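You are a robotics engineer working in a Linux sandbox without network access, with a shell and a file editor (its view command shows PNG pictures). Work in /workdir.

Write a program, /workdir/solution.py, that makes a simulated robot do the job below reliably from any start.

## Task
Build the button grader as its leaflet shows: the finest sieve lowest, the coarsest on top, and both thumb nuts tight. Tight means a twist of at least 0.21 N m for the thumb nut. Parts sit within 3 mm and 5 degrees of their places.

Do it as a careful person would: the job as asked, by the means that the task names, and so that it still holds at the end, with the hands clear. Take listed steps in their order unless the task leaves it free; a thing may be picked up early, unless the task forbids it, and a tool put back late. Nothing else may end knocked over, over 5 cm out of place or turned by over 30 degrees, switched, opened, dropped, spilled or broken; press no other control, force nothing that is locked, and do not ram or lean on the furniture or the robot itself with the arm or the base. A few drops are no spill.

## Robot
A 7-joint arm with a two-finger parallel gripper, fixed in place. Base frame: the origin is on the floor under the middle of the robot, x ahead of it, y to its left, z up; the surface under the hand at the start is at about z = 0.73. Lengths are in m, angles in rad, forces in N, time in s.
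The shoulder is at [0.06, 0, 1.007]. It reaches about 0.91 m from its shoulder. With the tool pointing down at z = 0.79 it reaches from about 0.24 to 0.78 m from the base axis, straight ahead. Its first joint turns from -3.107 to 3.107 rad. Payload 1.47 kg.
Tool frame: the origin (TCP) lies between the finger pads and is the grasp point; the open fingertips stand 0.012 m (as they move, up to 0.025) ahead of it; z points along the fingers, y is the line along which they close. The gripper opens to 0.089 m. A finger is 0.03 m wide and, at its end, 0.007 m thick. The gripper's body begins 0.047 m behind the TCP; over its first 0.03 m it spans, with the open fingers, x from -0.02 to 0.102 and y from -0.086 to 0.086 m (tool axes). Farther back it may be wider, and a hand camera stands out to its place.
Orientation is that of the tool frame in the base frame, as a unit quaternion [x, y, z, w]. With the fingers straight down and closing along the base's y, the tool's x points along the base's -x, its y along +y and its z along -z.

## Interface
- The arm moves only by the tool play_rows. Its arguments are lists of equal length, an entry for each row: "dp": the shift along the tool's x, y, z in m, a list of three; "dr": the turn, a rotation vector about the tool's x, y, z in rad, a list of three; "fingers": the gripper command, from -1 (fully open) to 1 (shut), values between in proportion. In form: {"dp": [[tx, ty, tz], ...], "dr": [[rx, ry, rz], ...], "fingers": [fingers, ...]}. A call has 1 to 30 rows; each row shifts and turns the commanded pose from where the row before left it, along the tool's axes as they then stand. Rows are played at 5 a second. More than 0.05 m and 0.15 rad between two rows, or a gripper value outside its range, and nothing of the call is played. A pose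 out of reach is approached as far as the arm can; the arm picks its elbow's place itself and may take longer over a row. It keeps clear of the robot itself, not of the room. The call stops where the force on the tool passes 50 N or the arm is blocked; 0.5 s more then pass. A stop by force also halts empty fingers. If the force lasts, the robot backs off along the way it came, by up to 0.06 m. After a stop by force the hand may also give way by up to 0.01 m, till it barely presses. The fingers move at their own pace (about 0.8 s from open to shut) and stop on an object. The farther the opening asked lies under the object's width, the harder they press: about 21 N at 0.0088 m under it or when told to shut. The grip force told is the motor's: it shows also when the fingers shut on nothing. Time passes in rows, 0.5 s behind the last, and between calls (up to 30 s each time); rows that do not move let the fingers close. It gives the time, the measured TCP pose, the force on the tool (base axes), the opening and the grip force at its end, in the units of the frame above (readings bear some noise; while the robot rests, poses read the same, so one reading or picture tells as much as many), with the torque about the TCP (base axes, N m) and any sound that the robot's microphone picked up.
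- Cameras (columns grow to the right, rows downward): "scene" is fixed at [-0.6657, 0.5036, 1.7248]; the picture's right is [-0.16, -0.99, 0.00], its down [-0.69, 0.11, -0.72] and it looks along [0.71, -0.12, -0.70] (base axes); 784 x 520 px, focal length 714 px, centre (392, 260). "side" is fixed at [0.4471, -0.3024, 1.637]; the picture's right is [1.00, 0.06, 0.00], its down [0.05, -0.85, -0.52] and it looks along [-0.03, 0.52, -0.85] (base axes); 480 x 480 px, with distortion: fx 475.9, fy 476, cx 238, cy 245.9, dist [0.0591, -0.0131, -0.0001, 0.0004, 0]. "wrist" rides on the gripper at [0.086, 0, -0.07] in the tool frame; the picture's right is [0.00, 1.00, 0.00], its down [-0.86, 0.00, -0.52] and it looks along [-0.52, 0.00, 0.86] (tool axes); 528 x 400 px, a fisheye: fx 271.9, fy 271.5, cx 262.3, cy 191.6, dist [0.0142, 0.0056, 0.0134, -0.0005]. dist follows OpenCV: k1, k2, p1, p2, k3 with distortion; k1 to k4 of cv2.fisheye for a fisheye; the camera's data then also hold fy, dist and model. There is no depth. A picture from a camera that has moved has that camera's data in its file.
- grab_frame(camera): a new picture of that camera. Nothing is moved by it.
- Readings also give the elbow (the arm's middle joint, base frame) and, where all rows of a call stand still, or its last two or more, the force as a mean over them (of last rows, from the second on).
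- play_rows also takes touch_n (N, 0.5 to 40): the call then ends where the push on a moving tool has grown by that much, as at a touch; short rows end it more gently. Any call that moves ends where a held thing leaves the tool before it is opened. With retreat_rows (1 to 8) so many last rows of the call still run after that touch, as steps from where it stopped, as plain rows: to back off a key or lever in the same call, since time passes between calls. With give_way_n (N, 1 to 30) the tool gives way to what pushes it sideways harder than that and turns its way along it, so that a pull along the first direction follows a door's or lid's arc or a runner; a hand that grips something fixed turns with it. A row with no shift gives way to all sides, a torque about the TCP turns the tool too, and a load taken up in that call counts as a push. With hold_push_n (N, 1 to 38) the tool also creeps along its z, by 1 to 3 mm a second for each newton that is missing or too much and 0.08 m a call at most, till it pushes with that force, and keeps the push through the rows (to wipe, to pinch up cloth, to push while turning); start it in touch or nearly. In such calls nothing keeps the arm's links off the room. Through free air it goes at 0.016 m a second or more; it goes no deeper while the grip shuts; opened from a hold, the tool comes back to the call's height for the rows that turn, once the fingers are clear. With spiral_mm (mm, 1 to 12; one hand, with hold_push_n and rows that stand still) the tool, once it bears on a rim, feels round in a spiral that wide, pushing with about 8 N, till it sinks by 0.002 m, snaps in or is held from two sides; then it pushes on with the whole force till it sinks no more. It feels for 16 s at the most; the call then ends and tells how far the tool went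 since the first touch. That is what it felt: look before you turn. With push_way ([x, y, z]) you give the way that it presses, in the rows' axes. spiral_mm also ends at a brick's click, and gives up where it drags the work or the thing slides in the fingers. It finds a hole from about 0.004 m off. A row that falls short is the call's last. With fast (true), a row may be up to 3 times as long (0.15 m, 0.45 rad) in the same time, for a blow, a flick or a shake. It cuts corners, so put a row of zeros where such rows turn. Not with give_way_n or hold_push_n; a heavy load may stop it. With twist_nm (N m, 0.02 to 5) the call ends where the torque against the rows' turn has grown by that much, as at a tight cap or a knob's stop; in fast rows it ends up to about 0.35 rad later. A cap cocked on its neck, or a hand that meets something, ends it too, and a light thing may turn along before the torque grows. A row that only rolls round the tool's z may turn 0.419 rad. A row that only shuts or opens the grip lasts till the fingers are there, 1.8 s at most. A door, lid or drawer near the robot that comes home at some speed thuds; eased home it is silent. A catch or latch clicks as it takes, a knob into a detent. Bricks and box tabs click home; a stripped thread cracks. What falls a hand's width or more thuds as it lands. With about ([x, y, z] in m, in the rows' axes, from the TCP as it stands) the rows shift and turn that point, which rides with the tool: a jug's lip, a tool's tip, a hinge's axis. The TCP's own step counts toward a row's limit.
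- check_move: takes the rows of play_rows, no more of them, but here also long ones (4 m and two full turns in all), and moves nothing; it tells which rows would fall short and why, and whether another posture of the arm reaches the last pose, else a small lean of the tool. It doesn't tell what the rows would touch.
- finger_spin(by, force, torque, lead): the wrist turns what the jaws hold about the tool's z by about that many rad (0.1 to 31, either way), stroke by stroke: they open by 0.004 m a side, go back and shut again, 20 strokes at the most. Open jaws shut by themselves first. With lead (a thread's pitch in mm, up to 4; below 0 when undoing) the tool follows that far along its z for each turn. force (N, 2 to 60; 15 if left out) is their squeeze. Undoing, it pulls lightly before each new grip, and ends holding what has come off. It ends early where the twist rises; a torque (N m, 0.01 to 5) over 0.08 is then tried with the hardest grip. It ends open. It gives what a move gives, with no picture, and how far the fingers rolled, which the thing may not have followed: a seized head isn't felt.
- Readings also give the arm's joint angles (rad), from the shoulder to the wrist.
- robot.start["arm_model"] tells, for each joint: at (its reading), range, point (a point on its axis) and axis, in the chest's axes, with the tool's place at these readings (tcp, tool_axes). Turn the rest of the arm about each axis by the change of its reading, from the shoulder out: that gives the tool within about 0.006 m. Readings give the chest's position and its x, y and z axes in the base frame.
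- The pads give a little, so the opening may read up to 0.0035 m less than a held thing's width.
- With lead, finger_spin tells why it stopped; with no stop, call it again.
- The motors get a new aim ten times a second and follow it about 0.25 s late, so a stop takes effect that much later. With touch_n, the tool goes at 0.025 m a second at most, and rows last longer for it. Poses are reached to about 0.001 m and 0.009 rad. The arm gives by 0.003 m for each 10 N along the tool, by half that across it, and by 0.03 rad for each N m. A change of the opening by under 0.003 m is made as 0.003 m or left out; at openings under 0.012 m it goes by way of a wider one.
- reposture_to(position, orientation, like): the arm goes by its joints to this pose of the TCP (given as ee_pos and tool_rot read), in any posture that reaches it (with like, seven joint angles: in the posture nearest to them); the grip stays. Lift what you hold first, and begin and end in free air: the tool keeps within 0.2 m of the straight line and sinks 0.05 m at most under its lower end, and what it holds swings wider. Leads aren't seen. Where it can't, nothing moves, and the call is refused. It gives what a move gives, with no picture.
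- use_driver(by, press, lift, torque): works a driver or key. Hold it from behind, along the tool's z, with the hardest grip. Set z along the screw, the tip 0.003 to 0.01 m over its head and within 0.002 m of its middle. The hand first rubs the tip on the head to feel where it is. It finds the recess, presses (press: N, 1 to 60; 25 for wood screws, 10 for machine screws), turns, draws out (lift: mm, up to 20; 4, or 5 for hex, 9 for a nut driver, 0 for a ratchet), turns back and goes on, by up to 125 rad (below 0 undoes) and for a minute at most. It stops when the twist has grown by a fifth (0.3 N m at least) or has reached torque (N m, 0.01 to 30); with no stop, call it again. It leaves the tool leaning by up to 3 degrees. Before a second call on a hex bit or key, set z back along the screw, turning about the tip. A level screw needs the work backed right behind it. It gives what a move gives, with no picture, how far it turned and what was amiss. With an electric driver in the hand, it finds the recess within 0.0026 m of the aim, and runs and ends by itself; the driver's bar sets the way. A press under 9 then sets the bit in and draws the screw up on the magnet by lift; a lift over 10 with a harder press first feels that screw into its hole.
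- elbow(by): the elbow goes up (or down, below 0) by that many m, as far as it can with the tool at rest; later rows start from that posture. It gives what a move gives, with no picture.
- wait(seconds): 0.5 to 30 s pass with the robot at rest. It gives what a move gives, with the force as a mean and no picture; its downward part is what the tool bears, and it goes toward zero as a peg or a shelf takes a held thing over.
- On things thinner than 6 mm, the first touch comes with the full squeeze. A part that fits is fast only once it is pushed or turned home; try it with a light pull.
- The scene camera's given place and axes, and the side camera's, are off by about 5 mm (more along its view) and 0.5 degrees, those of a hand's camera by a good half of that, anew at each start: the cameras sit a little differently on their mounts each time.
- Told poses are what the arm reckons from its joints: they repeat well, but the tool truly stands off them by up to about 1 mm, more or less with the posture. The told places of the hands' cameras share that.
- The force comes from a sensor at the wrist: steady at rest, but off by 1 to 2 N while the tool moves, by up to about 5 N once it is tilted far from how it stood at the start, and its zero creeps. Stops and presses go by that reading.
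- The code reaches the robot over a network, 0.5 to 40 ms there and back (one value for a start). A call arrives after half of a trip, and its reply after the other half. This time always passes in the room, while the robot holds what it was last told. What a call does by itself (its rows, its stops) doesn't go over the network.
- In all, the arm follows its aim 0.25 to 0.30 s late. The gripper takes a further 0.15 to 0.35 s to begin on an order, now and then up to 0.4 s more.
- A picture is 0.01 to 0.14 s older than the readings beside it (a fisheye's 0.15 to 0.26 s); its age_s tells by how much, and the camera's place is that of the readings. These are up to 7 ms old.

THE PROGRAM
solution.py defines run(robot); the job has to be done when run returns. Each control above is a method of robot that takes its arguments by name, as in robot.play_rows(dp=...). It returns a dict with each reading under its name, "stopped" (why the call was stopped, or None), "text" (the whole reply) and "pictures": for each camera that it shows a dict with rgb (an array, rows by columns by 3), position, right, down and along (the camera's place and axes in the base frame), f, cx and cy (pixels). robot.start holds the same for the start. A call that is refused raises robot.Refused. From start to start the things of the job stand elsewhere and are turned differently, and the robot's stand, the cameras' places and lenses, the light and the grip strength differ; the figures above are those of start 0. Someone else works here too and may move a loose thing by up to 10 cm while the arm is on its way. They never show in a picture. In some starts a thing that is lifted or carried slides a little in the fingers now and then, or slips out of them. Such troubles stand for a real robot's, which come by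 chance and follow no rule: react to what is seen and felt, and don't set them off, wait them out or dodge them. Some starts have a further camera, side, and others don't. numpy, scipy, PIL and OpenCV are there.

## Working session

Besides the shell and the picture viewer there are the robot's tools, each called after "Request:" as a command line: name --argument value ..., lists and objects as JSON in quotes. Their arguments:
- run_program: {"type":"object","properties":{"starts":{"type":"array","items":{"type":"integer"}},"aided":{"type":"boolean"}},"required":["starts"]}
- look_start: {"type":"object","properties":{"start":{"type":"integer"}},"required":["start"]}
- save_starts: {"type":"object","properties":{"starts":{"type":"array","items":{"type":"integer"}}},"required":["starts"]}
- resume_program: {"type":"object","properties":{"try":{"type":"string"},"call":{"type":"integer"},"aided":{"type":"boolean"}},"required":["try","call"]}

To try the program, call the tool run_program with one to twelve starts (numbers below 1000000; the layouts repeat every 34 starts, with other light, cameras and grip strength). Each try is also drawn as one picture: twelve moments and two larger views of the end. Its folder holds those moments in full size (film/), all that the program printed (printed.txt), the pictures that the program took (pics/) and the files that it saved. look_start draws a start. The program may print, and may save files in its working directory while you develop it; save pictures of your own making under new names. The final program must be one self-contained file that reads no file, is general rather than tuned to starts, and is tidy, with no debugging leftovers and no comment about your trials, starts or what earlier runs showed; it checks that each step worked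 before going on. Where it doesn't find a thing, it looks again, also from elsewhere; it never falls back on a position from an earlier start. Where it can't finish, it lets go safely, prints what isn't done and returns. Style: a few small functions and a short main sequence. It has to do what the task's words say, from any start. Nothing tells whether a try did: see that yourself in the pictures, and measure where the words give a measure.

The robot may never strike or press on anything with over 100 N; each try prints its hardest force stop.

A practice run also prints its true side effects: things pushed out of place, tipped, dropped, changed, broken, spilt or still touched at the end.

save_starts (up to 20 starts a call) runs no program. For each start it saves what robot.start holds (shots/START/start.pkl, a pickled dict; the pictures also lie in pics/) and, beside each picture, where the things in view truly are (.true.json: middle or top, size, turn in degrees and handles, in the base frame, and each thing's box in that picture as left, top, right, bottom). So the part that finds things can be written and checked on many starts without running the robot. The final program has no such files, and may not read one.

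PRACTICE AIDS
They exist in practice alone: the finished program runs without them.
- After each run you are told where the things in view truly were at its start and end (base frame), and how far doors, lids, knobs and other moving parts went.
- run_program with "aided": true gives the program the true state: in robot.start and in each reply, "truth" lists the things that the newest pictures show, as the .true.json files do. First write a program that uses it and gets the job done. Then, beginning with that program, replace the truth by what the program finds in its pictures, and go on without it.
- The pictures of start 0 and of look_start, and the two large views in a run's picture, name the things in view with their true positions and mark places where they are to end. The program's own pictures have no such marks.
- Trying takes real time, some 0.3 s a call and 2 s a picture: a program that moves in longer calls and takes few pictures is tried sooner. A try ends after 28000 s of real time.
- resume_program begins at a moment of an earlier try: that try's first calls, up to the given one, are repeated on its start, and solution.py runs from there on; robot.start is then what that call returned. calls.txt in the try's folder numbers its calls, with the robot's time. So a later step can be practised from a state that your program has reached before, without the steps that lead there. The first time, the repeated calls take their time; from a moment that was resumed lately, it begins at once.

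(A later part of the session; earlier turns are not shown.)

```bash
cd /workdir/src; cat p3_arm.py p4_world.py
```

```text
# ---------------------------------------------------------------- the arm

SHOULDER = np.array([0.06, 0, 1.007])
CAMERA = np.array([0.086, 0, -0.07])


class Trouble(Exception):
    """A step didn't work, and may be tried again."""


class Lost(Exception):
    """The job can't be finished."""


def tool(yaw, lean=0.0, place=(0, 0, 0)):
    """Fingers down and the camera looking along yaw; a lean above zero lowers the camera."""
    return pose(place) @ spin(yaw) @ np.diag([-1.0, 1, -1, 1]) @ spin(lean, -Y)


def lifted(frame, height):
    return pose(np.multiply.outer(height, Z)) @ frame


def sidestep(frame, step):
    """The frame shifted along x and y, and turned round the vertical by a way measured at the studs."""
    turned = spin(step[2] / (POST * MM)) @ frame
    turned[:3, 3] = at(frame) + [*step[:2], 0]
    return turned


def tilt(frame):
    return np.arccos(np.clip(frame[..., 2, 2], -1, 1))


def bearing(places):
    return np.arctan2(places[..., 1], places[..., 0] - SHOULDER[0])


def attitude(hands):
    """The hand's lean as a level rotation vector, and its roll from the middle of the last joint's range."""
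    axis = np.cross(-Z, hands[..., :3, 2])
    lean = axis / (norm(axis, axis=-1, keepdims=True) + 1e-9) * (np.pi - tilt(hands))[..., None]
    upright = pose(turn=-lean) @ hands
    return lean, wrap(np.arctan2(upright[..., 1, 0], upright[..., 0, 0]) - bearing(at(hands)))


def reachable(hands):
    """Whether the arm gets there with its elbow up, neither stretched nor folded, and with its wrist bent downward."""
    way = hands[..., :3, 2]
    wrist = at(hands) - 0.247 * way - SHOULDER
    stretch, out = np.hypot((wrist * way).sum(-1), norm(np.cross(wrist, way), axis=-1) - 0.076), norm(wrist[..., :2], axis=-1)
    forearm = np.arccos(np.clip((0.0346 + stretch ** 2) / (0.702 * stretch), -1, 1)) - np.arctan2(wrist[..., 2], out - 0.076) + 0.22
    bend = np.arctan2(-way[..., 2], (way * wrist)[..., :2].sum(-1) / out) - forearm
    return (stretch < 0.638) & (stretch > 0.175) & (bend > 0.22) & (abs(attitude(hands)[1]) < 2.7)


def between(start, end, step):
    """Poses after start, up to end; the hand turns the way that its last joint can."""
    (lean, roll), places = attitude(np.array([start, end])), at(np.array([start, end]))
    yaw = roll + bearing(places) - np.pi
    if abs(wrap(yaw[1] - yaw[0])) < 0.3:
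        yaw[1] = yaw[0] + wrap(yaw[1] - yaw[0])
    count = int(max(norm(places[1] - places[0]) / step, (abs(yaw[1] - yaw[0]) + norm(lean[1] - lean[0])) / 0.14)) + 1
    place, lean, yaw = (np.linspace(*ends, count + 1)[1:] for ends in (places, lean, yaw))
    return pose(place, lean) @ tool(yaw)


def hand_spheres(opening):
    """Spheres (x, y, z, radius) in the tool frame that stand for the fingers, the gripper, the camera and the wrist."""
    tip, half = fingertip(opening) / MM, opening / 2 / MM
    side = [(x, half + y, tip - z, 0) for x in (-15, -7.5, 0, 7.5, 15) for y, z in [(0, 0), (7, 0), (13, 8), (0, 17), (13, 19), (13, 30)]]
    side += [(x, half + 10, tip - 50, 9) for x in (-9, 9)] + [(x, y, -50, 3) for x in (-17, 27) for y in (8, 25, 42)]
    side += [(0, half + 21, tip - 60, 10), (0, 42 + 0.7 * half, -46 - 0.3 * half, 13), (0, 45 + 0.5 * half, -75, 15),
             (5, 11, -70, 25), (5, 30, -70, 25), (0, 20, -100, 32), (-45, 8, -97, 17), (92, 6, -83, 19)]
    middle = [(0, 0, z, 44) for z in (-140, -180, -220, -260)] + [(-42, 0, -122, 26), (68, 0, -102, 11), (50, 0, -114, 11)]
    return np.vstack([side, np.multiply(side, [1, -1, 1, 1]), middle]) * MM


class Arm:
    def __init__(self, robot):
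        self.robot, self.state = robot, robot.start
        self.aim, self.fingers = self.hand, -1.0

    @property
    def hand(self):
        return pose(self.state["ee_pos"], Rotation.from_quat(self.state["tool_rot"]).as_rotvec())

    @property
    def opening(self):
        return self.state["width"]

    def call(self, control, **arguments):
        try:
            return getattr(self.robot, control)(**arguments)
        except self.robot.Refused as refusal:
            raise Trouble(f"the robot refused a move ({refusal})") from refusal

    def rows(self, poses):
        steps = inv([self.aim, *poses[:-1]]) @ poses
        turns = Rotation.from_matrix(steps[:, :3, :3]).as_rotvec()
        return {"dp": at(steps).tolist(), "dr": turns.tolist(), "fingers": [self.fingers] * len(poses)}

    def can_follow(self, poses):
        few = poses[np.unique(np.linspace(0, len(poses) - 1, 30).round().astype(int))]
        return not self.call("check_move", **self.rows(few)).get("would fall short")

    def play(self, poses, **options):
        """Follows the poses; tells whether it came to the last one."""
        for first in range(0, len(poses), 30):
            batch = np.array(poses[first:first + 30])
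            self.state, self.aim = self.call("play_rows", **self.rows(batch), **options), batch[-1]
            miss = norm(at(self.hand) - at(self.aim))
            if self.state["stopped"] or miss > 1.8 * MM:
                self.aim = self.hand
            if self.state["stopped"] or miss > 8 * MM:
                return False
        return True

    def move(self, goal, step=0.03, **options):
        return self.play([*between(self.aim, goal, step), goal], **options)

    def ease(self, goal):
        """A slow move that must not meet anything."""
        if not self.move(goal, 0.005, touch_n=6):
            raise Trouble(self.state["stopped"] or "the arm fell short")

    def trim(self, goal):
        """Small moves till the hand reads as at the goal."""
        self.ease(goal)
        for _ in range(3):
            if norm((at(self.hand) - at(goal))[:2]) > 0.5 * MM:
                self.aim = self.hand
                self.ease(goal)

    def press(self, force, rows, wiggle=0.0, **options):
        """Creeps straight down till the hand pushes with the force; with wiggle, it circles out that far and back."""
        share = np.linspace(0, 1, rows)
        steps = np.cos(np.outer(share, [20, 20, 45]) - [0, np.pi / 2, 0]) * np.interp(share, [0, 0.8, 1], [0, wiggle, 0])[:, None]
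        poses = [sidestep(self.aim, step * [1, 1, 0.25]) for step in steps]
        self.play(poses, hold_push_n=force, push_way=(-Z @ self.aim[:3, :3]).tolist(), **options)
        self.aim = self.hand

    def rub(self):
        """What pushes the hand sideways, along x and y and round the vertical (as a force at the studs)."""
        return np.r_[self.state["ft_force"][:2], self.state["moment"][2] / (POST * MM)]

    def peck(self, depth, calm):
        """Lifts a part that has caught on a stud, shifts it at random and away from what rubs, and lowers it again by touch."""
        self.play([sidestep(lifted(self.aim, 2 * MM), RANDOM.normal(size=3) * [0.4, 0.4, 0.25] * MM)] * 3)
        self.play([sidestep(self.hand, np.clip((self.rub() - calm) / 4, -0.7, 0.7) * MM)] * 2)
        self.move(lifted(self.aim, -depth - 2 * MM), 0.003, touch_n=3)

    def grip(self, opening):
        self.fingers = float(np.clip(1 - opening / 0.0444, -1, 1))
        self.play([self.aim] * 3)

    def right_elbow(self):
        """Long moves let the elbow drift sideways; this brings it back up, by steps that hardly move the hand."""
        for _ in range(3):
            joints = np.array(self.state["joint angles"])
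            if joints[5] < 0:  # a wrist that has flipped over swings wide on its way back
                self.move(lifted(self.aim, 1.15 - self.aim[2, 3]))
                joints = np.array([bearing(at(self.aim)), 0, 0, 1.8, 0, 1.4, 0])
            elif abs(joints[2]) > 0.4:
                joints[:5:2] += ([bearing(at(self.aim)), 0, 0] - joints[:5:2]) * min(1, 0.8 / abs(joints[2]))
            else:
                return
            with contextlib.suppress(Trouble):
                self.state = self.call("reposture_to", position=self.state["ee_pos"], orientation=self.state["tool_rot"], like=joints.tolist())
                self.aim = self.hand

    def spin(self, **options):
        self.state = self.call("finger_spin", **options)
        self.aim, self.fingers = self.hand, 1 - self.opening / 0.0444

    def picture(self):
        return Picture(self.call("grab_frame", camera="wrist")["pictures"]["wrist"], self.hand, self.opening)


# ---------------------------------------------------------------- the things on the table

class Thing:
    """Its seat is its place in the finished grader, in the base's axes, and it meets the grader a way (entry) above that."""

    def __init__(self, name, shape, colour=None, seat=(0, 0, 0), entry=0):
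        self.name, self.shape, self.colour = name, shape, colour
        self.seat, self.entry = pose(np.multiply(seat, MM)), entry * MM
        self.pose, self.placed, self.tries, self.not_at = None, False, 0, []
        self.keyed = False  # whether its label is to face the front


def leaflet_parts():
    """The parts in the leaflet's order; the sieves go from the 10 mm mesh to the 25 mm mesh."""
    sieves = enumerate(["blue", "green", "yellow", "orange", "red"])
    return [Thing("catch pan", PAN, "white", (0, 0, 30), 7),
            *(Thing(colour + " sieve", SIEVE, colour, (0, 0, 51 + 21 * k), 7) for k, colour in sieves),
            Thing("cover", COVER, "black", (0, 0, 156), 7),
            Thing("clamp bar", BAR, None, (0, 0, 178), 43),
            *(Thing(side + " collar", COLLAR, "white", (x, 0, 193), 29) for side, x in [("right", POST), ("left", -POST)]),
            *(Thing(side + " thumb nut", NUT, "brass", (x, 0, 211), 13) for side, x in [("right", POST), ("left", -POST)])]


class Bench:
    """The arm, where the things are known to be, and what the hand holds."""

    def __init__(self, robot):
        self.arm, self.parts = Arm(robot), leaflet_parts()
        self.base, self.board, self.leaflet = Thing("base", BASE), Thing("board", BOARD), Thing("leaflet", LEAFLET)
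        self.rests = [Thing("rest", REST), Thing("rest", REST)]  # the bar waits on them
        self.held = self.grip = None  # the held part, and the hand's pose in that part's axes

    def things(self, but=()):
        everything = [self.base, self.board, self.leaflet, *self.rests, *self.parts]
        return [thing for thing in everything if thing.pose is not None and thing is not self.held and thing not in but]

    def screens(self, but=()):
        """What may hide a thing from the camera."""
        screens = [(thing.shape, thing.pose) for thing in self.things([self.board, *self.rests, *but])]
        return screens + [(self.held.shape, self.arm.hand @ inv(self.grip))] if self.held and self.held not in but else screens

    def clearance(self, frames, spheres, but=()):
        """For each frame: the least gap from its spheres to the table, the things and the bounds of the work space."""
        points = moved(frames, spheres[:, :3])
        gaps = np.minimum(points[..., 2] - TABLE, 1.45 - points[..., 2])
        if self.board.pose is not None:
            gaps = np.minimum(gaps, 0.63 - abs(moved(inv(self.board.pose), points)[..., 0]))
        for thing in self.things(but):
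            near = norm(points - at(thing.pose), axis=-1) < thing.shape.size + 0.07
            gaps[near] = np.minimum(gaps[near], thing.shape.distance(moved(inv(thing.pose), points[near])))
        return (gaps - spheres[:, 3]).min(-1)

    def load(self):
        """The spheres of the hand and of what it holds."""
        spheres = hand_spheres(self.arm.opening)
        if self.held:
            spheres = np.vstack([spheres, np.pad(moved(inv(self.grip), self.held.shape.points[::2]), [(0, 0), (0, 1)])])
        return spheres

    def ground(self, place):
        on_board = self.board.shape.distance(moved(inv(self.board.pose), (place * [1, 1, 0] + Z * TABLE)[None]))[0] < 1e-4
        return TABLE + on_board * BOARD.boxes[0, 3]


def routes(bench, start, goal):
    """Corners of ways to the goal: up, across to a via point, up or down there, across and down. Low and short ways first."""
    front = at(bench.base.pose @ pose([0, -0.13, 0]))
    inward = [SHOULDER + (at(end) - SHOULDER) * 0.8 for end in (start, goal)]
    found = []
    for height, via, turned in itertools.product(np.arange(0.8, 1.13, 0.025), [at(goal), at(start), front, *inward], [goal, start]):
        first, second = (max(end[2, 3], height) for end in (start, goal))
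        corners = np.array([start, start, turned, turned, goal, goal])
        corners[2:4, :2, 3], corners[1:5, 2, 3] = via[:2], [first, first, second, second]
        legs = norm(np.diff(at(corners), axis=0), axis=1)
        found.append((legs @ (1 + 8 * (corners[1:, 2, 3] - TABLE) * bool(bench.held)) + 0.01 * height, corners))
    return [corners for _, corners in sorted(found, key=lambda entry: entry[0])]


def plan_way(bench, goal, checks=6):
    """The rows of a free way to the goal, or None."""
    arm, spheres, tried = bench.arm, bench.load(), set()
    margin = min(9 * MM, *(bench.clearance(np.array([arm.aim, goal]), spheres) - MM))
    for corners in routes(bench, arm.aim, goal):
        key = corners.round(4).tobytes()
        if key in tried or not reachable(corners[2:]).all():
            continue
        tried.add(key)
        legs = [(a, b) for a, b in zip(corners, corners[1:]) if not np.allclose(a, b)] or [(goal, goal)]
        level = [between(a, b, 0.012) for a, b in legs if not np.allclose(a[:2], b[:2])]
        if all((bench.clearance(leg, spheres) > 10 * MM).all() for leg in level):
            rows = np.vstack([[*between(a, b, 0.035), b] for a, b in legs])
            if (bench.clearance(rows, spheres) > margin).all():
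                if arm.can_follow(rows):
                    return rows
                checks -= 1
                if not checks:
                    break
    return None


def travel(bench, goals):
    """Goes to the first of the goals that has a free way; tells which."""
    if not bench.held and bench.clearance(bench.arm.aim[None], bench.load())[0] > 45 * MM:
        bench.arm.right_elbow()
    for number, goal in enumerate(goals[:12]):
        rows = plan_way(bench, goal)
        if rows is not None:
            if not bench.arm.play(rows):
                raise Trouble(bench.arm.state["stopped"] or "the arm fell short")
            return number
    raise Trouble("no free way")


def look(bench, target, offset):
    """A picture of the target, from as near to the offset as the hand can get."""
    count = 4000
    eyes = target + offset + RANDOM.normal(size=(count, 3)) * RANDOM.uniform(0, 0.1, (count, 1))
    lean = RANDOM.uniform(-35, 25, count) * DEG
    hands = tool(RANDOM.uniform(-np.pi, np.pi, count), lean, eyes) @ pose(-CAMERA)
    x, y, z = (moved(inv(hands), target[None])[:, 0] - CAMERA).T
    cost = norm(eyes - target - offset, axis=1) / 0.02 + abs(attitude(hands)[1] - attitude(bench.arm.aim)[1]) / 2 + abs(lean)
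    good = np.flatnonzero(reachable(hands) & (abs(np.arctan2(-x, z) - 20 * DEG) < 9 * DEG) & (abs(y / z) < 0.5) & (z > 0.13))
    good = good[bench.clearance(hands[good], bench.load()) > 20 * MM]
    travel(bench, hands[good[np.argsort(cost[good])]])
    return bench.arm.picture()
```

```bash
cd /workdir/src; cat p5_find.py
```

```text
# ---------------------------------------------------------------- finding things

FLAT = np.array([15 * MM, 15 * MM, 0, 0, 0, 8 * DEG])  # how far a thing that lies flat may be off
TURNS = np.arange(24) * 15 * DEG
LEANS = {SIEVE: [10], PAN: [10], COVER: [10], COLLAR: [10, 90], NUT: [0, 35, 90, 180]}
BLOB = {SIEVE: (0.04, 0.052), PAN: (0, 0.05), COVER: (0, 0.05), COLLAR: (0, 0.011), NUT: (0, 0.015)}
CLEAR = {SIEVE: 0.25, PAN: 0.45, COVER: 0.35, BAR: 0.35, COLLAR: 0.35, NUT: 0.24, BASE: 0.35}  # least quality of a true match


def around(place, far, step, turns):
    """Poses on a level grid round the place."""
    span = np.arange(-far, far + step / 2, step)
    x, y, turn = grid(span, span, turns).T
    return place @ pose(np.stack([x, y, 0 * x], 1), np.outer(turn, Z))


def level(place):
    """The pose, turned upright."""
    return pose(at(place), Z * np.arctan2(place[1, 0] - place[0, 1], place[0, 0] + place[1, 1]))


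def find_base(bench, aside):
    """Looks down at the table, turned aside by an angle and then to both sides of that, till the base is seen."""
    arm = bench.arm
    arm.move(lifted(arm.aim, 1.1 - arm.aim[2, 3]))
    arm.play(arm.aim @ spin(np.linspace(0, -arm.state["joint angles"][6], 12)))
    arm.right_elbow()
    for side in bearing(at(arm.aim)) + aside + np.array([0, -35, 35, -70, 70, -105]) * DEG:
        if abs(side) < 100 * DEG:
            arm.move(tool(side + np.pi, -25 * DEG, spin(side)[:3, 0] * 0.48 + Z * 1.2) @ pose(-CAMERA))
            pictures = [arm.picture()]
            spots = blobs("white", (0, 0.08), pictures, pose(Z * (TABLE + 0.022)), (0.8, 0.8))[:10]
            guesses = [pose(spot - Z * 0.013, Z * yaw) for _, spot in spots for yaw in np.arange(0, np.pi, np.pi / 12)]
            base = search(BASE, None, guesses, FLAT, pictures) if guesses else None
            if guesses and quality(BASE, None, base, pictures) > 0.42:
                bench.base.pose = base if base[:3, 1] @ at(base) > 0 else base @ spin(np.pi)
                return
    raise Trouble("the base isn't to be seen")


def overview(bench, stray=0.0):
    """Pictures from above the left, the middle and the right of the board; stray varies the viewpoints."""
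    pictures, frame = [], bench.base.pose if bench.board.pose is None else bench.board.pose @ pose(0.05 * Y)
    for x in sorted([-0.28, 0, 0.3], key=lambda x: x * at(inv(frame) @ bench.arm.aim)[0], reverse=True):
        eye, lean = np.array([x, 0, 1.13 - frame[2, 3]]) + stray * RANDOM.uniform(-1, 1, 3) * [1, 1, 0.2], -20 * DEG - 3 * stray
        travel(bench, [frame @ tool(-np.pi / 2, lean, eye * [k, 1, 1] + (k - 1) * 0.3 * Y) @ pose(-CAMERA) for k in (1, 0.8, 0.6)])
        pictures.append(bench.arm.picture())
    return pictures


def calibrate(bench):
    """Corrects the camera's place from views all round the base, then finds the board and the leaflet."""
    base, pictures = bench.base, []
    for roll, lean in np.array([(100, -10), (50, 0), (-50, 0), (-100, -10)]) * DEG:
        hand = tool(bearing(at(base.pose)) + np.pi + roll, lean, at(base.pose) + Z * 0.09) @ pose([0.155, 0, -0.257] - CAMERA)
        inward = (SHOULDER - at(base.pose)) * [1, 1, 0]
        travel(bench, [pose(inward * share) @ hand for share in np.arange(0, 0.4, 0.06)])
        pictures.append(bench.arm.picture())
    pictures += overview(bench)
    base.pose = search(BASE, None, [base.pose], FLAT, pictures)
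    for reach in (6, 3, 2, 1.5):
        base.pose = polish([(BASE, ALONE)], base.pose, FLAT, pictures, reach=reach, calibrate=True)
    if quality(BASE, None, base.pose, pictures) < 0.45:
        raise Trouble("the views of the base don't agree")
    on_table = lifted(base.pose, TABLE - base.pose[2, 3])
    board = search(BOARD, None, around(on_table @ pose(-0.05 * Y), 0.12, 0.01, [0]), FLAT * [1, 1, 1, 1, 1, 0.3], pictures[4:])
    bench.board.pose = polish([(BOARD, ALONE)], board, FLAT, pictures)
    uv = pictures[5].project(grid(np.arange(-0.3, 0.3, 0.02), np.arange(-0.14, 0.14, 0.02), [0.009]), bench.board.pose)[None]
    grey = np.median(sample(pictures[5].rgb, uv)[0], 0)
    Picture.balance = grey.mean() / grey
    guesses = around(bench.board.pose @ pose(0.22 * Y), 0.16, 0.016, np.arange(-15, 16, 5) * DEG) @ spin(-30 * DEG, X)
    leaflet = search(LEAFLET, None, guesses, np.array([10 * MM, 10 * MM, 4 * MM, DEG, DEG, 2 * DEG]), pictures)
    bench.leaflet.pose = leaflet if quality(LEAFLET, None, leaflet, pictures) > 0.3 else None
    return pictures[4:]


def spot_bar(bench, last, pictures):
    """The bar mirrors the room and has no colour of its own: it is sought by its edges, ever wider round its last place."""
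    spread = np.array([8 * MM, 8 * MM, 6 * MM, 0, 3 * DEG, 5 * DEG])
    low = lifted(level(last), TABLE + 0.022 - last[2, 3])
    for guesses in [last], around(low, 0.14, 0.01, np.arange(0, np.pi, np.pi / 18)):
        found = search(BAR, None, guesses, spread, pictures, bench.screens())
        if quality(BAR, None, found, pictures, bench.screens()) > 0.45:
            return found
    return None


def spot(bench, part, pictures):
    """The part's rough pose, or None. It is sought on the table and, as less likely, on top of the grader."""
    top = max([20 * MM] + [other.seat[2, 3] + 7 * MM for other in bench.parts if other.placed and other.shape not in (COLLAR, NUT)])
    planes = [(1.0, bench.board.pose @ pose([0, 0.075, 0.02]), (0.58, 0.255)), (0.5, lifted(bench.base.pose, top + 0.014), (0.12, 0.09))]
    shape, screens, finds = part.shape, bench.screens(), []
    for odds, frame, half in planes:
        for contrast, place in blobs(part.colour, BLOB[shape], pictures, frame, half, screens)[:2 + len(part.not_at)]:
            found, merit = pose(place), contrast * odds / 3 ** sum(norm(place - wrong) < 0.025 for wrong in part.not_at)
            if shape not in (COLLAR, NUT):
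                found = search(shape, part.colour, [found], 1.5 * freedom(shape, 6 * MM), pictures, screens, 10)
                merit *= ramp(quality(shape, part.colour, found, pictures, screens) / CLEAR[shape], 0.5, 1.2)
            finds.append((merit, found))
    merit, found = max(finds, key=lambda find: find[0], default=(0, None))
    return found if merit else None


def survey(bench, pictures):
    """Finds the grader again, and roughly all parts that are still loose."""
    loose = [part for part in bench.parts if not part.placed]
    last = {part: part.pose for part in loose}
    for part in loose:
        part.pose = None
    find_grader(bench, pictures)
    for part in sorted(loose, key=lambda part: [SIEVE, COVER, PAN, BAR, NUT, COLLAR].index(part.shape)):
        if part.shape is BAR:
            part.pose = spot_bar(bench, bench.board.pose @ pose([0, -0.105, 0.028]) if last[part] is None else last[part], pictures)
            if part.pose is not None and bench.rests[0].pose is None:
                bench.rests[0].pose, bench.rests[1].pose = (part.pose @ pose(side * 0.045 * X) for side in (-1, 1))
        else:
            part.pose = spot(bench, part, pictures)


def get_bearings(bench):
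    """Finds the base, the camera's true place and the parts; where that fails, it begins again from elsewhere."""
    for aside in np.array([0, 15, -30, 45]) * DEG:
        try:
            find_base(bench, aside)
            return survey(bench, calibrate(bench))
        except Trouble as trouble:
            print(f"{trouble}; looking again")
            Picture.correction, bench.board.pose, bench.leaflet.pose = np.eye(4), None, None
    raise Lost("the grader's base isn't to be found")


def find_grader(bench, pictures):
    """Measures the base afresh, as it is loose; what is on it goes along."""
    base, placed = bench.base, [part for part in bench.parts if part.placed]
    on_studs = [part for part in placed if part.shape in (BAR, COLLAR)]
    screens = bench.screens([base])
    found = search(BASE, None, [base.pose], FLAT / 4, pictures, screens, rounds=6, coarse=2.0)
    if quality(BASE, None, found, pictures, screens) < CLEAR[BASE]:
        screens = bench.screens([base, *placed])
        found = search(BASE, None, around(base.pose, 0.11, 0.01, np.arange(-30, 31, 10) * DEG), FLAT / 2, pictures, screens)
        if quality(BASE, None, found, pictures, screens) < 0.8 * CLEAR[BASE]:
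            raise Trouble("the base isn't to be seen")
    for refined in False, True:
        if refined:
            bodies = [(BASE, ALONE)] + [(part.shape, part.seat) for part in on_studs]
            found = polish(bodies, found, FLAT / 4, pictures, bench.screens([base, *on_studs]))
        for part in placed:
            part.pose = found @ inv(base.pose) @ part.pose
        base.pose = found


def freedom(shape, shift):
    """How far a part may be off along and about its axes, when its outline may be off by the shift."""
    turn = min(shift / shape.size, 0.2)
    return np.array([shift, shift, shift, 0, turn, turn] if shape is BAR else [shift, shift, shift, turn, turn, 0])


def best_fit(bench, part, pictures):
    """Each way that the part may lie is fitted by itself; one that floats or sinks into something counts for less."""
    shape, screens, found = part.shape, bench.screens([part]), part.pose

    def merit(place):
        on_edges, length = support(shape, part.colour, place[None], pictures, 1.0, screens)
        gap = bench.clearance(place[None], shape.dots, [part])
        return ((on_edges - 0.2 * length) * (1 - 0.3 * ramp(abs(gap), 2 * MM, 4 * MM)))[0]

    for shift, coarse in (6 * MM, 4.0), (3 * MM, 2.0):
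        starts = [[found]] + [pose(at(found)) @ spin(TURNS[::2]) @ spin(lean * DEG, Y) for lean in LEANS.get(shape, [])]
        found = max((search(shape, part.colour, start, freedom(shape, shift), pictures, screens, 9, coarse) for start in starts), key=merit)
    return found


def measure(bench, part, pictures):
    """The part's pose from close pictures, whichever way it lies."""
    shape, screens, spread = part.shape, bench.screens([part]), freedom(part.shape, 6 * MM)
    found = polish([(shape, ALONE)], best_fit(bench, part, pictures), spread, pictures, screens)
    sunk = shape in (COLLAR, NUT) and bench.clearance(found[None], shape.dots, [part])[0] < -4.5 * MM
    if sunk or quality(shape, part.colour, found, pictures, screens) < CLEAR[shape]:
        part.not_at.append(at(part.pose))
        raise Trouble("it isn't where it was seen")
    if shape in (COLLAR, BAR) and found[2, 2] < 0:
        found = found @ spin(np.pi, X)
    if tilt(found) < (8 if shape is NUT else 3) * DEG:
        found, standing = level(found), bench.ground(at(found)) - shape.points[:, 2].min()
        found[2, 3] = standing if abs(found[2, 3] - standing) < 3 * MM else found[2, 3]
        return polish([(shape, ALONE)], found, spread * [1, 1, 0, 0, 0, 1], pictures, screens)
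    return found if shape is BAR else pose(at(found), Z * np.arctan2(found[1, 2], found[0, 2])) @ spin(tilt(found), Y)


def examine(bench, part):
    """Looks at the part from near and from several sides: two for a big one, more till a sieve's label shows."""
    small = part.shape in (COLLAR, NUT)
    first = 1 if attitude(bench.arm.aim)[1] < 0 else -1
    offsets = [(bench.base.pose @ spin(first * side * DEG))[:3, :3] @ np.array([0, -0.14, 0.18]) * (0.75 if small else 1)
               for side in (55, -55, -170, -115, 115, 0)]
    pictures = [look(bench, at(part.pose), offset) for offset in offsets[:2 + small]]
    part.pose = measure(bench, part, pictures)
    if part.shape is SIEVE:
        part.pose = part.pose @ spin(mesh_turn(part.pose, pictures))
        while (turn := label_turn(part.pose, pictures, bench.screens([part]))) is None and len(pictures) < 6:
            pictures.append(look(bench, at(part.pose), offsets[len(pictures)]))
        part.pose, part.keyed = part.pose @ spin(turn or 0.0), turn is not None and part.tries < 4


def locate(bench, part):
    """Finds the part exactly; where it isn't at its last place, the whole table is searched again from other viewpoints."""
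    for attempt in range(5):
        if attempt or part.pose is None:
            survey(bench, overview(bench, 0.02 * attempt))
        if part.pose is not None:
            try:
                return examine(bench, part)
            except Trouble as trouble:
                print(f"{part.name}: {trouble}; looking again")
    raise Lost("it isn't to be found")
```

```bash
cd /workdir/src; cat p6_handle.py
```

```text
# ---------------------------------------------------------------- taking and placing

THREAD = 7.3 * MM  # a thumb nut's way from the start of its thread to the collar
HOME = 2.5 * MM  # a part that stops lower than this over its seat has gone home
TWIST = 0.3  # N m, where 0.21 counts as tight
PADS = pose(0.018 * Z)  # where shut fingers hold a thing, in the tool frame
WIDTH = {SIEVE: 5.4 * MM, PAN: 5.4 * MM, COVER: 31 * MM, BAR: 26 * MM, COLLAR: 22 * MM, NUT: 29.5 * MM}


def grasps(shape):
    """Grips on a part, and the hand's pose while the fingers close: a ring tips up into a hand that leans to reach it."""
    if shape in (SIEVE, PAN):
        point, choices = (0, -47.3, -2), (TURNS, [0, 180], [0, 10, 18, 26], [0], [0], [0])
    elif shape is COVER:
        point, choices = (0, 0, 0), (TURNS, [0], [0], [0, -12, 12], [0], [0, -3])
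    elif shape is BAR:
        point, choices = (0, 0, -4), ([0, np.pi], [0], [0], [0], [0, -20, 20], [0, -3])
    else:
        point, choices = (0, 0, 3 * (shape is NUT)), (TURNS, [0], [0], np.arange(-170, 180, 10), [-8, -4, 0, 4, 8], [-1, 1, 3, 5, 8])
    turn, flip, lean, pitch, aside, depth = grid(*choices).T
    tips = spin(turn) @ pose(np.multiply(point, MM))
    hand = tool(flip * DEG, pitch * DEG) @ pose(np.stack([-aside * MM, 0 * aside, depth * MM - fingertip(WIDTH[shape])], 1))
    return tips @ hand, tips @ spin(lean * DEG, X) @ hand


def pad_contact(shape, grips):
    """The share of a small part's widest flank that lies on the finger pads."""
    x, _, z = np.moveaxis(moved(inv(grips), np.outer(np.linspace(*shape.tubes[0, 2:4], 15), Z)), -1, 0)
    return ((abs(x) < 13.5 * MM) & (z < fingertip(WIDTH[shape]) - MM)).mean(-1)


def standing(shape, grips):
    """To put a part down: the hand's lean, the part's tilt at that, the TCP's height, and how far the part then falls."""
    wanted = np.arctan2(-grips[..., 2, 0], -grips[..., 2, 2])
    lean = np.clip(wanted, -60 * DEG, 25 * DEG)
    spheres = hand_spheres(WIDTH[shape] + 0.01)
    part = -moved(tool(0, lean) @ inv(grips), shape.points)[..., 2].min(-1)
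    hand = MM - (moved(tool(0, lean), spheres[:, :3])[..., 2] - spheres[:, 3]).min(-1)
    return lean, abs(wanted - lean), np.maximum(part, hand), np.maximum(hand - part, 0)


def square(shape, grips):
    """Whether a part sits straight and deep enough in the fingers to go on the grader."""
    return (tilt(grips) > 165 * DEG) & (moved(inv(grips), shape.points)[..., 2].min(-1) < fingertip(WIDTH[shape]) - 4 * MM)


def approach(part):
    """How far in front of its seat the part stops for a look; rings go between the posts, and the bar would hide them."""
    return [0.125, 0] if part.shape in (PAN, SIEVE, COVER) else [0.085] if part.shape is BAR else [0]


def seat_turns(bench, part, grip):
    """The turns about the part's axis at which the hand can put it on the grader, best first."""
    turns = TURNS[:1] if part.keyed else TURNS[::12] if part.shape is BAR else TURNS
    hands = bench.base.pose @ part.seat @ spin(turns) @ grip
    spheres, above = hand_spheres(WIDTH[part.shape] + 0.02), lifted(hands, part.entry + 0.02)
    room = np.minimum(bench.clearance(above, spheres, [part]), bench.clearance(lifted(hands, 0.015), spheres, [part]))
    front = pose(-approach(part)[0] * bench.base.pose[:3, 1]) @ above
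    good = reachable(np.array([hands, above, front])).all(0) & (room > 10 * MM) & square(part.shape, grip)
    behind = at(inv(bench.base.pose) @ hands)[:, 1] / 0.05
    return turns[good][np.argsort((abs(attitude(hands)[1]) / 3 + behind)[good])]


def plan_grasp(bench, part):
    """Grasps that are free and in reach, best first, as (grip, hand, opening); one that can't go on the grader stands it up."""
    shape, (grips, closing) = part.shape, grasps(part.shape)
    hands = part.pose @ closing
    if shape is COLLAR:
        grips, hands = np.vstack([grips, grips]), np.vstack([hands, part.pose @ spin(np.pi, Y) @ closing])
    contact = pad_contact(shape, grips) if shape.size < 0.03 else np.ones(len(grips))
    good = (tilt(hands) > 115 * DEG) & (contact > 0.45) & reachable(hands) & reachable(lifted(hands, 0.05))
    grips, hands, contact = grips[good], hands[good], contact[good]
    _, askew, _, fall = standing(shape, grips)
    cost = (np.pi - tilt(hands)) * 2 + abs(attitude(hands)[1]) * 0.3 - 3 * contact + askew * 5 + fall * 600
    cost += 10 * ~square(shape, grips) + (np.pi - tilt(grips)) + 40 * abs(at(inv(grips))[:, 0]) + RANDOM.uniform(0, part.tries / 4, len(cost))
    options = []
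    for slack in 0.02, 0.007:
        opening = WIDTH[shape] + slack
        spheres = np.vstack([hand_spheres(opening), hand_spheres(WIDTH[shape])[:30]])
        gap = bench.clearance(hands, spheres, [part])
        room = bench.clearance(hands @ pose(-0.015 * Z), spheres, [part])
        total = cost + 2 * ramp(gap, 3 * MM, MM) + 2 * ramp(room, 15 * MM, 3 * MM) + 1.5 * (slack < 0.01)
        options += [(total[k], grips[k], hands[k], opening) for k in np.flatnonzero((gap > 1.2 * MM) & (room > 3 * MM))]
    options = sorted(options, key=lambda option: option[0])[:100]
    if part.keyed:
        options.sort(key=lambda option: not len(seat_turns(bench, part, option[1])))
    return [option[1:] for option in options]


def close_on(bench, part):
    """Goes to the part, checks that it is still there, and shuts the fingers on it."""
    arm, options = bench.arm, plan_grasp(bench, part)[:12]
    if not options:
        raise Trouble("there is no room to take it")
    arm.grip(WIDTH[part.shape] + 0.03)
    grip, hand, opening = options[travel(bench, [hand @ pose(-0.055 * Z) for _, hand, _ in options])]
    pictures, screens, spread = [arm.picture()], bench.screens([part]), np.array([2 * MM, 2 * MM, 0.5 * MM, 0, 0, 0])
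    found = search(part.shape, part.colour, [part.pose], spread, pictures, screens, rounds=6, coarse=2.0)
    if quality(part.shape, part.colour, found, pictures, screens) < 0.7 * CLEAR[part.shape]:
        raise Trouble("it has moved")
    shift = pose(at(polish([(part.shape, ALONE)], found, spread / 4, pictures, screens)) - at(part.pose))
    hand, part.pose = shift @ hand, shift @ part.pose
    arm.grip(opening)
    if not arm.move(hand @ pose(-0.025 * Z), 0.015) or not arm.move(hand, 0.005, touch_n=5):
        if norm(at(arm.hand) - at(hand)) > 3 * MM:
            raise Trouble("the fingers met something")
    missed = pose(at(arm.hand) - at(hand))
    arm.grip(0)
    bench.held, bench.grip = part, grip @ pose((inv(hand) @ missed @ hand)[:3, 3] * [1, 0, 1])
    if not holding(bench):
        part.not_at.append(at(part.pose))
        raise Trouble("the fingers didn't get it")


def holding(bench):
    return bench.held is not None and bench.arm.fingers == 1 and abs(bench.arm.opening - WIDTH[bench.held.shape]) < 3.5 * MM


def measure_grip(bench, picture):
    """Where the held part sits in the fingers now; it may have slid along them or downward."""
    part, shape, pads = bench.held, bench.held.shape, bench.arm.hand @ PADS
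    if not holding(bench):
        raise Trouble("it slipped out of the fingers")
    offset = inv(bench.grip @ PADS)
    spread = np.array([1.5 if shape.size > 0.03 else 0.3, 0.7, 1, 0.3 / shape.size, 1 / shape.size, 0.3 / shape.size]) * MM
    slides = pose(np.multiply.outer(np.arange(-2, 19, 1.5) * MM, [pads[:3, 2], -Z]).reshape(-1, 3)) @ pads
    found = search(shape, part.colour, slides, spread, [picture], (), 9, 2.0, offset)
    if quality(shape, part.colour, found @ offset, [picture]) < 0.7 * CLEAR[shape]:
        raise Trouble("it sits askew in the fingers")
    found = polish([(shape, offset)], found, spread / 2, [picture]) @ offset
    if part.keyed and norm((at(found) - at(bench.base.pose))[:2]) > 0.1:
        found = found @ spin(mesh_turn(found, [picture]))
    bench.grip = inv(found) @ bench.arm.hand


def pick(bench, part):
    arm = bench.arm
    close_on(bench, part)
    arm.ease(lifted(arm.aim, 0.04 + (part.entry if on_stud(bench, part) else 0)))
    measure_grip(bench, arm.picture())


def let_go(bench):
    """Opens the fingers a little and draws the hand back."""
    arm, part = bench.arm, bench.held
    if part:
        part.pose, bench.held = arm.hand @ inv(bench.grip), None
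        arm.grip(WIDTH[part.shape] + 0.014)
    arm.move(arm.aim @ pose(-0.015 * Z), 0.008)
    arm.move(lifted(arm.aim, 0.04), 0.02)


def set_down(bench):
    """Stands the held part on a free spot of the board, as upright as the hand can lean."""
    arm, part = bench.arm, bench.held
    lean, _, height, _ = standing(part.shape, bench.grip)
    spots = bench.board.pose @ pose(grid(np.arange(-0.36, 0.37, 0.03), np.arange(-0.09, 0.1, 0.03), [BOARD.boxes[0, 3]]))
    room = np.min([thing.shape.distance(moved(inv(thing.pose), at(spots) + 0.008 * Z)) for thing in bench.things([bench.board])], 0)
    spots, room = (values[room > part.shape.size + 0.015] for values in (spots, room))
    number, turn = grid(np.arange(len(spots)), TURNS).T
    number, hands = number.astype(int), tool(turn, lean)
    middle = at(hands @ inv(bench.grip)) * [1, 1, 0]
    hands = pose(at(spots)[number] - middle + Z * height) @ hands
    cost = norm(at(hands) - at(arm.aim), axis=1) * 3 + abs(attitude(hands)[1]) / 2 + 4 * ramp(room[number] - part.shape.size, 0.06, 0.015)
    cost += 10 * ramp(norm(at(hands) - SHOULDER, axis=1), 0.65, 0.75)
    good = reachable(hands) & (bench.clearance(hands, bench.load(), [bench.board]) > 8 * MM)
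    hands = hands[good][np.argsort(cost[good])][::3]
    hand = hands[travel(bench, lifted(hands, 0.025))]
    arm.move(lifted(hand, -6 * MM), 0.004, touch_n=3)
    let_go(bench)


def lower(bench, part, turn):
    """Lowers the held part onto its seat by touch; where it lands on a rim, it is tried a little to each side."""
    arm, start = bench.arm, THREAD if part.shape is NUT else 0
    seat, rim = lifted(bench.base.pose @ part.seat @ spin(turn), start), part.entry - start
    ways = [(seat @ spin(angle * DEG))[:3, 0] * far for far in (1.3 * MM, 2.6 * MM) for angle in (0, 180, 60, 240, 120, 300)]

    def left():
        return (arm.hand - seat @ bench.grip)[2, 3]

    for shift in [0 * X, *ways]:
        arm.trim(pose(shift + (rim + 4 * MM) * Z) @ seat @ bench.grip)
        arm.play([arm.aim] * 2)
        calm = arm.rub()
        arm.move(lifted(arm.aim, -left() - 3 * MM), 0.003, touch_n=3)
        if holding(bench) and left() > rim - 3 * MM and part.shape is BAR:
            arm.press(3, 30, wiggle=3 * MM)
        elif holding(bench) and left() > rim - 3 * MM and part.shape in (COLLAR, NUT):
            arm.press(4, 2, spiral_mm=4)
        for count in range(25 if part.shape in (BAR, COLLAR) else 2):
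            if holding(bench) and HOME < left() < rim - 3 * MM:
                arm.peck(left() + 3 * MM, calm) if part.shape in (BAR, COLLAR) else arm.press(6 + 4 * count, 20)
        if left() > HOME or not holding(bench):
            measure_grip(bench, arm.picture())
        if left() <= HOME:
            return
        arm.move(lifted(arm.aim, rim + 4 * MM - left()), 0.005)
    raise Trouble("it doesn't go onto its seat")


def put_on(bench, part, turn):
    """Brings the held part over its seat and lowers it."""
    arm = bench.arm
    for front in approach(part):
        travel(bench, [bench.base.pose @ pose([0, -front, part.entry + 0.014]) @ part.seat @ spin(turn) @ bench.grip])
        picture = arm.picture()
        measure_grip(bench, picture)
        find_grader(bench, [picture])
    lower(bench, part, turn)


def tighten(bench):
    """Takes the held nut squarely from above, and spins it down till it resists with the twist asked for."""
    arm, nut = bench.arm, at(bench.arm.hand @ inv(bench.grip))
    bench.grip = tool(attitude(arm.aim)[1] + bearing(at(arm.aim)) - np.pi, 0, Z * 0.0205)
    start = pose(nut) @ bench.grip
    arm.grip(WIDTH[NUT] + 0.012)
    arm.trim(start)
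    for _ in range(8):
        arm.spin(by=25, force=15, torque=TWIST, lead=1.25)
        if arm.state["stopped"] or start[2, 3] - arm.hand[2, 3] > THREAD + 4 * MM:
            break
    if "torque" not in (arm.state["stopped"] or ""):
        raise Trouble(arm.state["stopped"] or "it spins without getting tight")


def on_stud(bench, part):
    """Whether the part is threaded on its stud, however far down."""
    off = at(inv(bench.base.pose @ part.seat) @ part.pose)
    return part.shape in (BAR, COLLAR, NUT) and norm(off[:2]) < 5 * MM and off[2] < part.entry - 3 * MM and tilt(part.pose) < 30 * DEG


def seated(bench, part):
    off = inv(bench.base.pose @ part.seat) @ part.pose
    turned = part.keyed and abs(np.arctan2(off[1, 0], off[0, 0])) > 4 * DEG
    if part.shape in (BAR, COLLAR, NUT):
        return on_stud(bench, part) and abs(off[2, 3]) < 3.5 * MM
    return norm(at(off)[:2]) < 2.7 * MM and abs(off[2, 3]) < 2.7 * MM and tilt(off) < 2.5 * DEG and not turned


def confirm(bench, part):
    """One more picture, with the hand drawn back, shows whether the part has stayed where the fingers left it."""
    pictures, screens, spread = [bench.arm.picture()], bench.screens([part]), freedom(part.shape, 2 * MM)
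    if on_stud(bench, part):
        part.pose, spread = level(part.pose), spread * [1, 1, 0, 0, 0, 1]
    found = search(part.shape, part.colour, [part.pose], spread, pictures, screens, 8, 2.0)
    part.pose = polish([(part.shape, ALONE)], found, spread / 2, pictures, screens)
    find_grader(bench, pictures)
    return quality(part.shape, part.colour, part.pose, pictures, screens) > 0.7 * CLEAR[part.shape] and seated(bench, part)


def recover(bench):
    """Frees the hand: a part that it still holds is put down on the board, or else right below."""
    arm, part = bench.arm, bench.held
    if holding(bench):
        try:
            return set_down(bench)
        except Trouble:
            if holding(bench):
                arm.move(lifted(arm.aim, -0.3), 0.005, touch_n=4)
    if part or arm.aim[2, 3] < 0.85:
        let_go(bench)
    if part and part.shape is not BAR and not on_stud(bench, part):
        part.pose = None


def attempt(bench, part):
    """One go at a part; tells whether it is on its seat afterwards."""
    locate(bench, part)
    if part.shape is NUT and on_stud(bench, part):
        close_on(bench, part)
    elif seated(bench, part):
        return True
    else:
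        pick(bench, part)
        turns = seat_turns(bench, part, bench.grip)
        if not len(turns):
            set_down(bench)
            return False
        put_on(bench, part, turns[0])
    if part.shape is NUT:
        tighten(bench)
    let_go(bench)
    return confirm(bench, part)


def install(bench, part):
    for part.tries in range(12):
        try:
            if attempt(bench, part):
                part.placed = True
                return
        except Trouble as trouble:
            print(f"{part.name}: {trouble}")
            recover(bench)
    raise Lost("it can't be brought to its seat")


def run(robot):
    bench = Bench(robot)
    try:
        get_bearings(bench)
        for part in bench.parts:
            install(bench, part)
            print(f"{part.name}: in place")
    except (Trouble, Lost) as reason:
        print(f"Stopped, as {reason}. Not done:", ", ".join(part.name for part in bench.parts if not part.placed))
    bench.arm.move(lifted(bench.arm.aim, max(1.06 - bench.arm.aim[2, 3], 0.01)))
```

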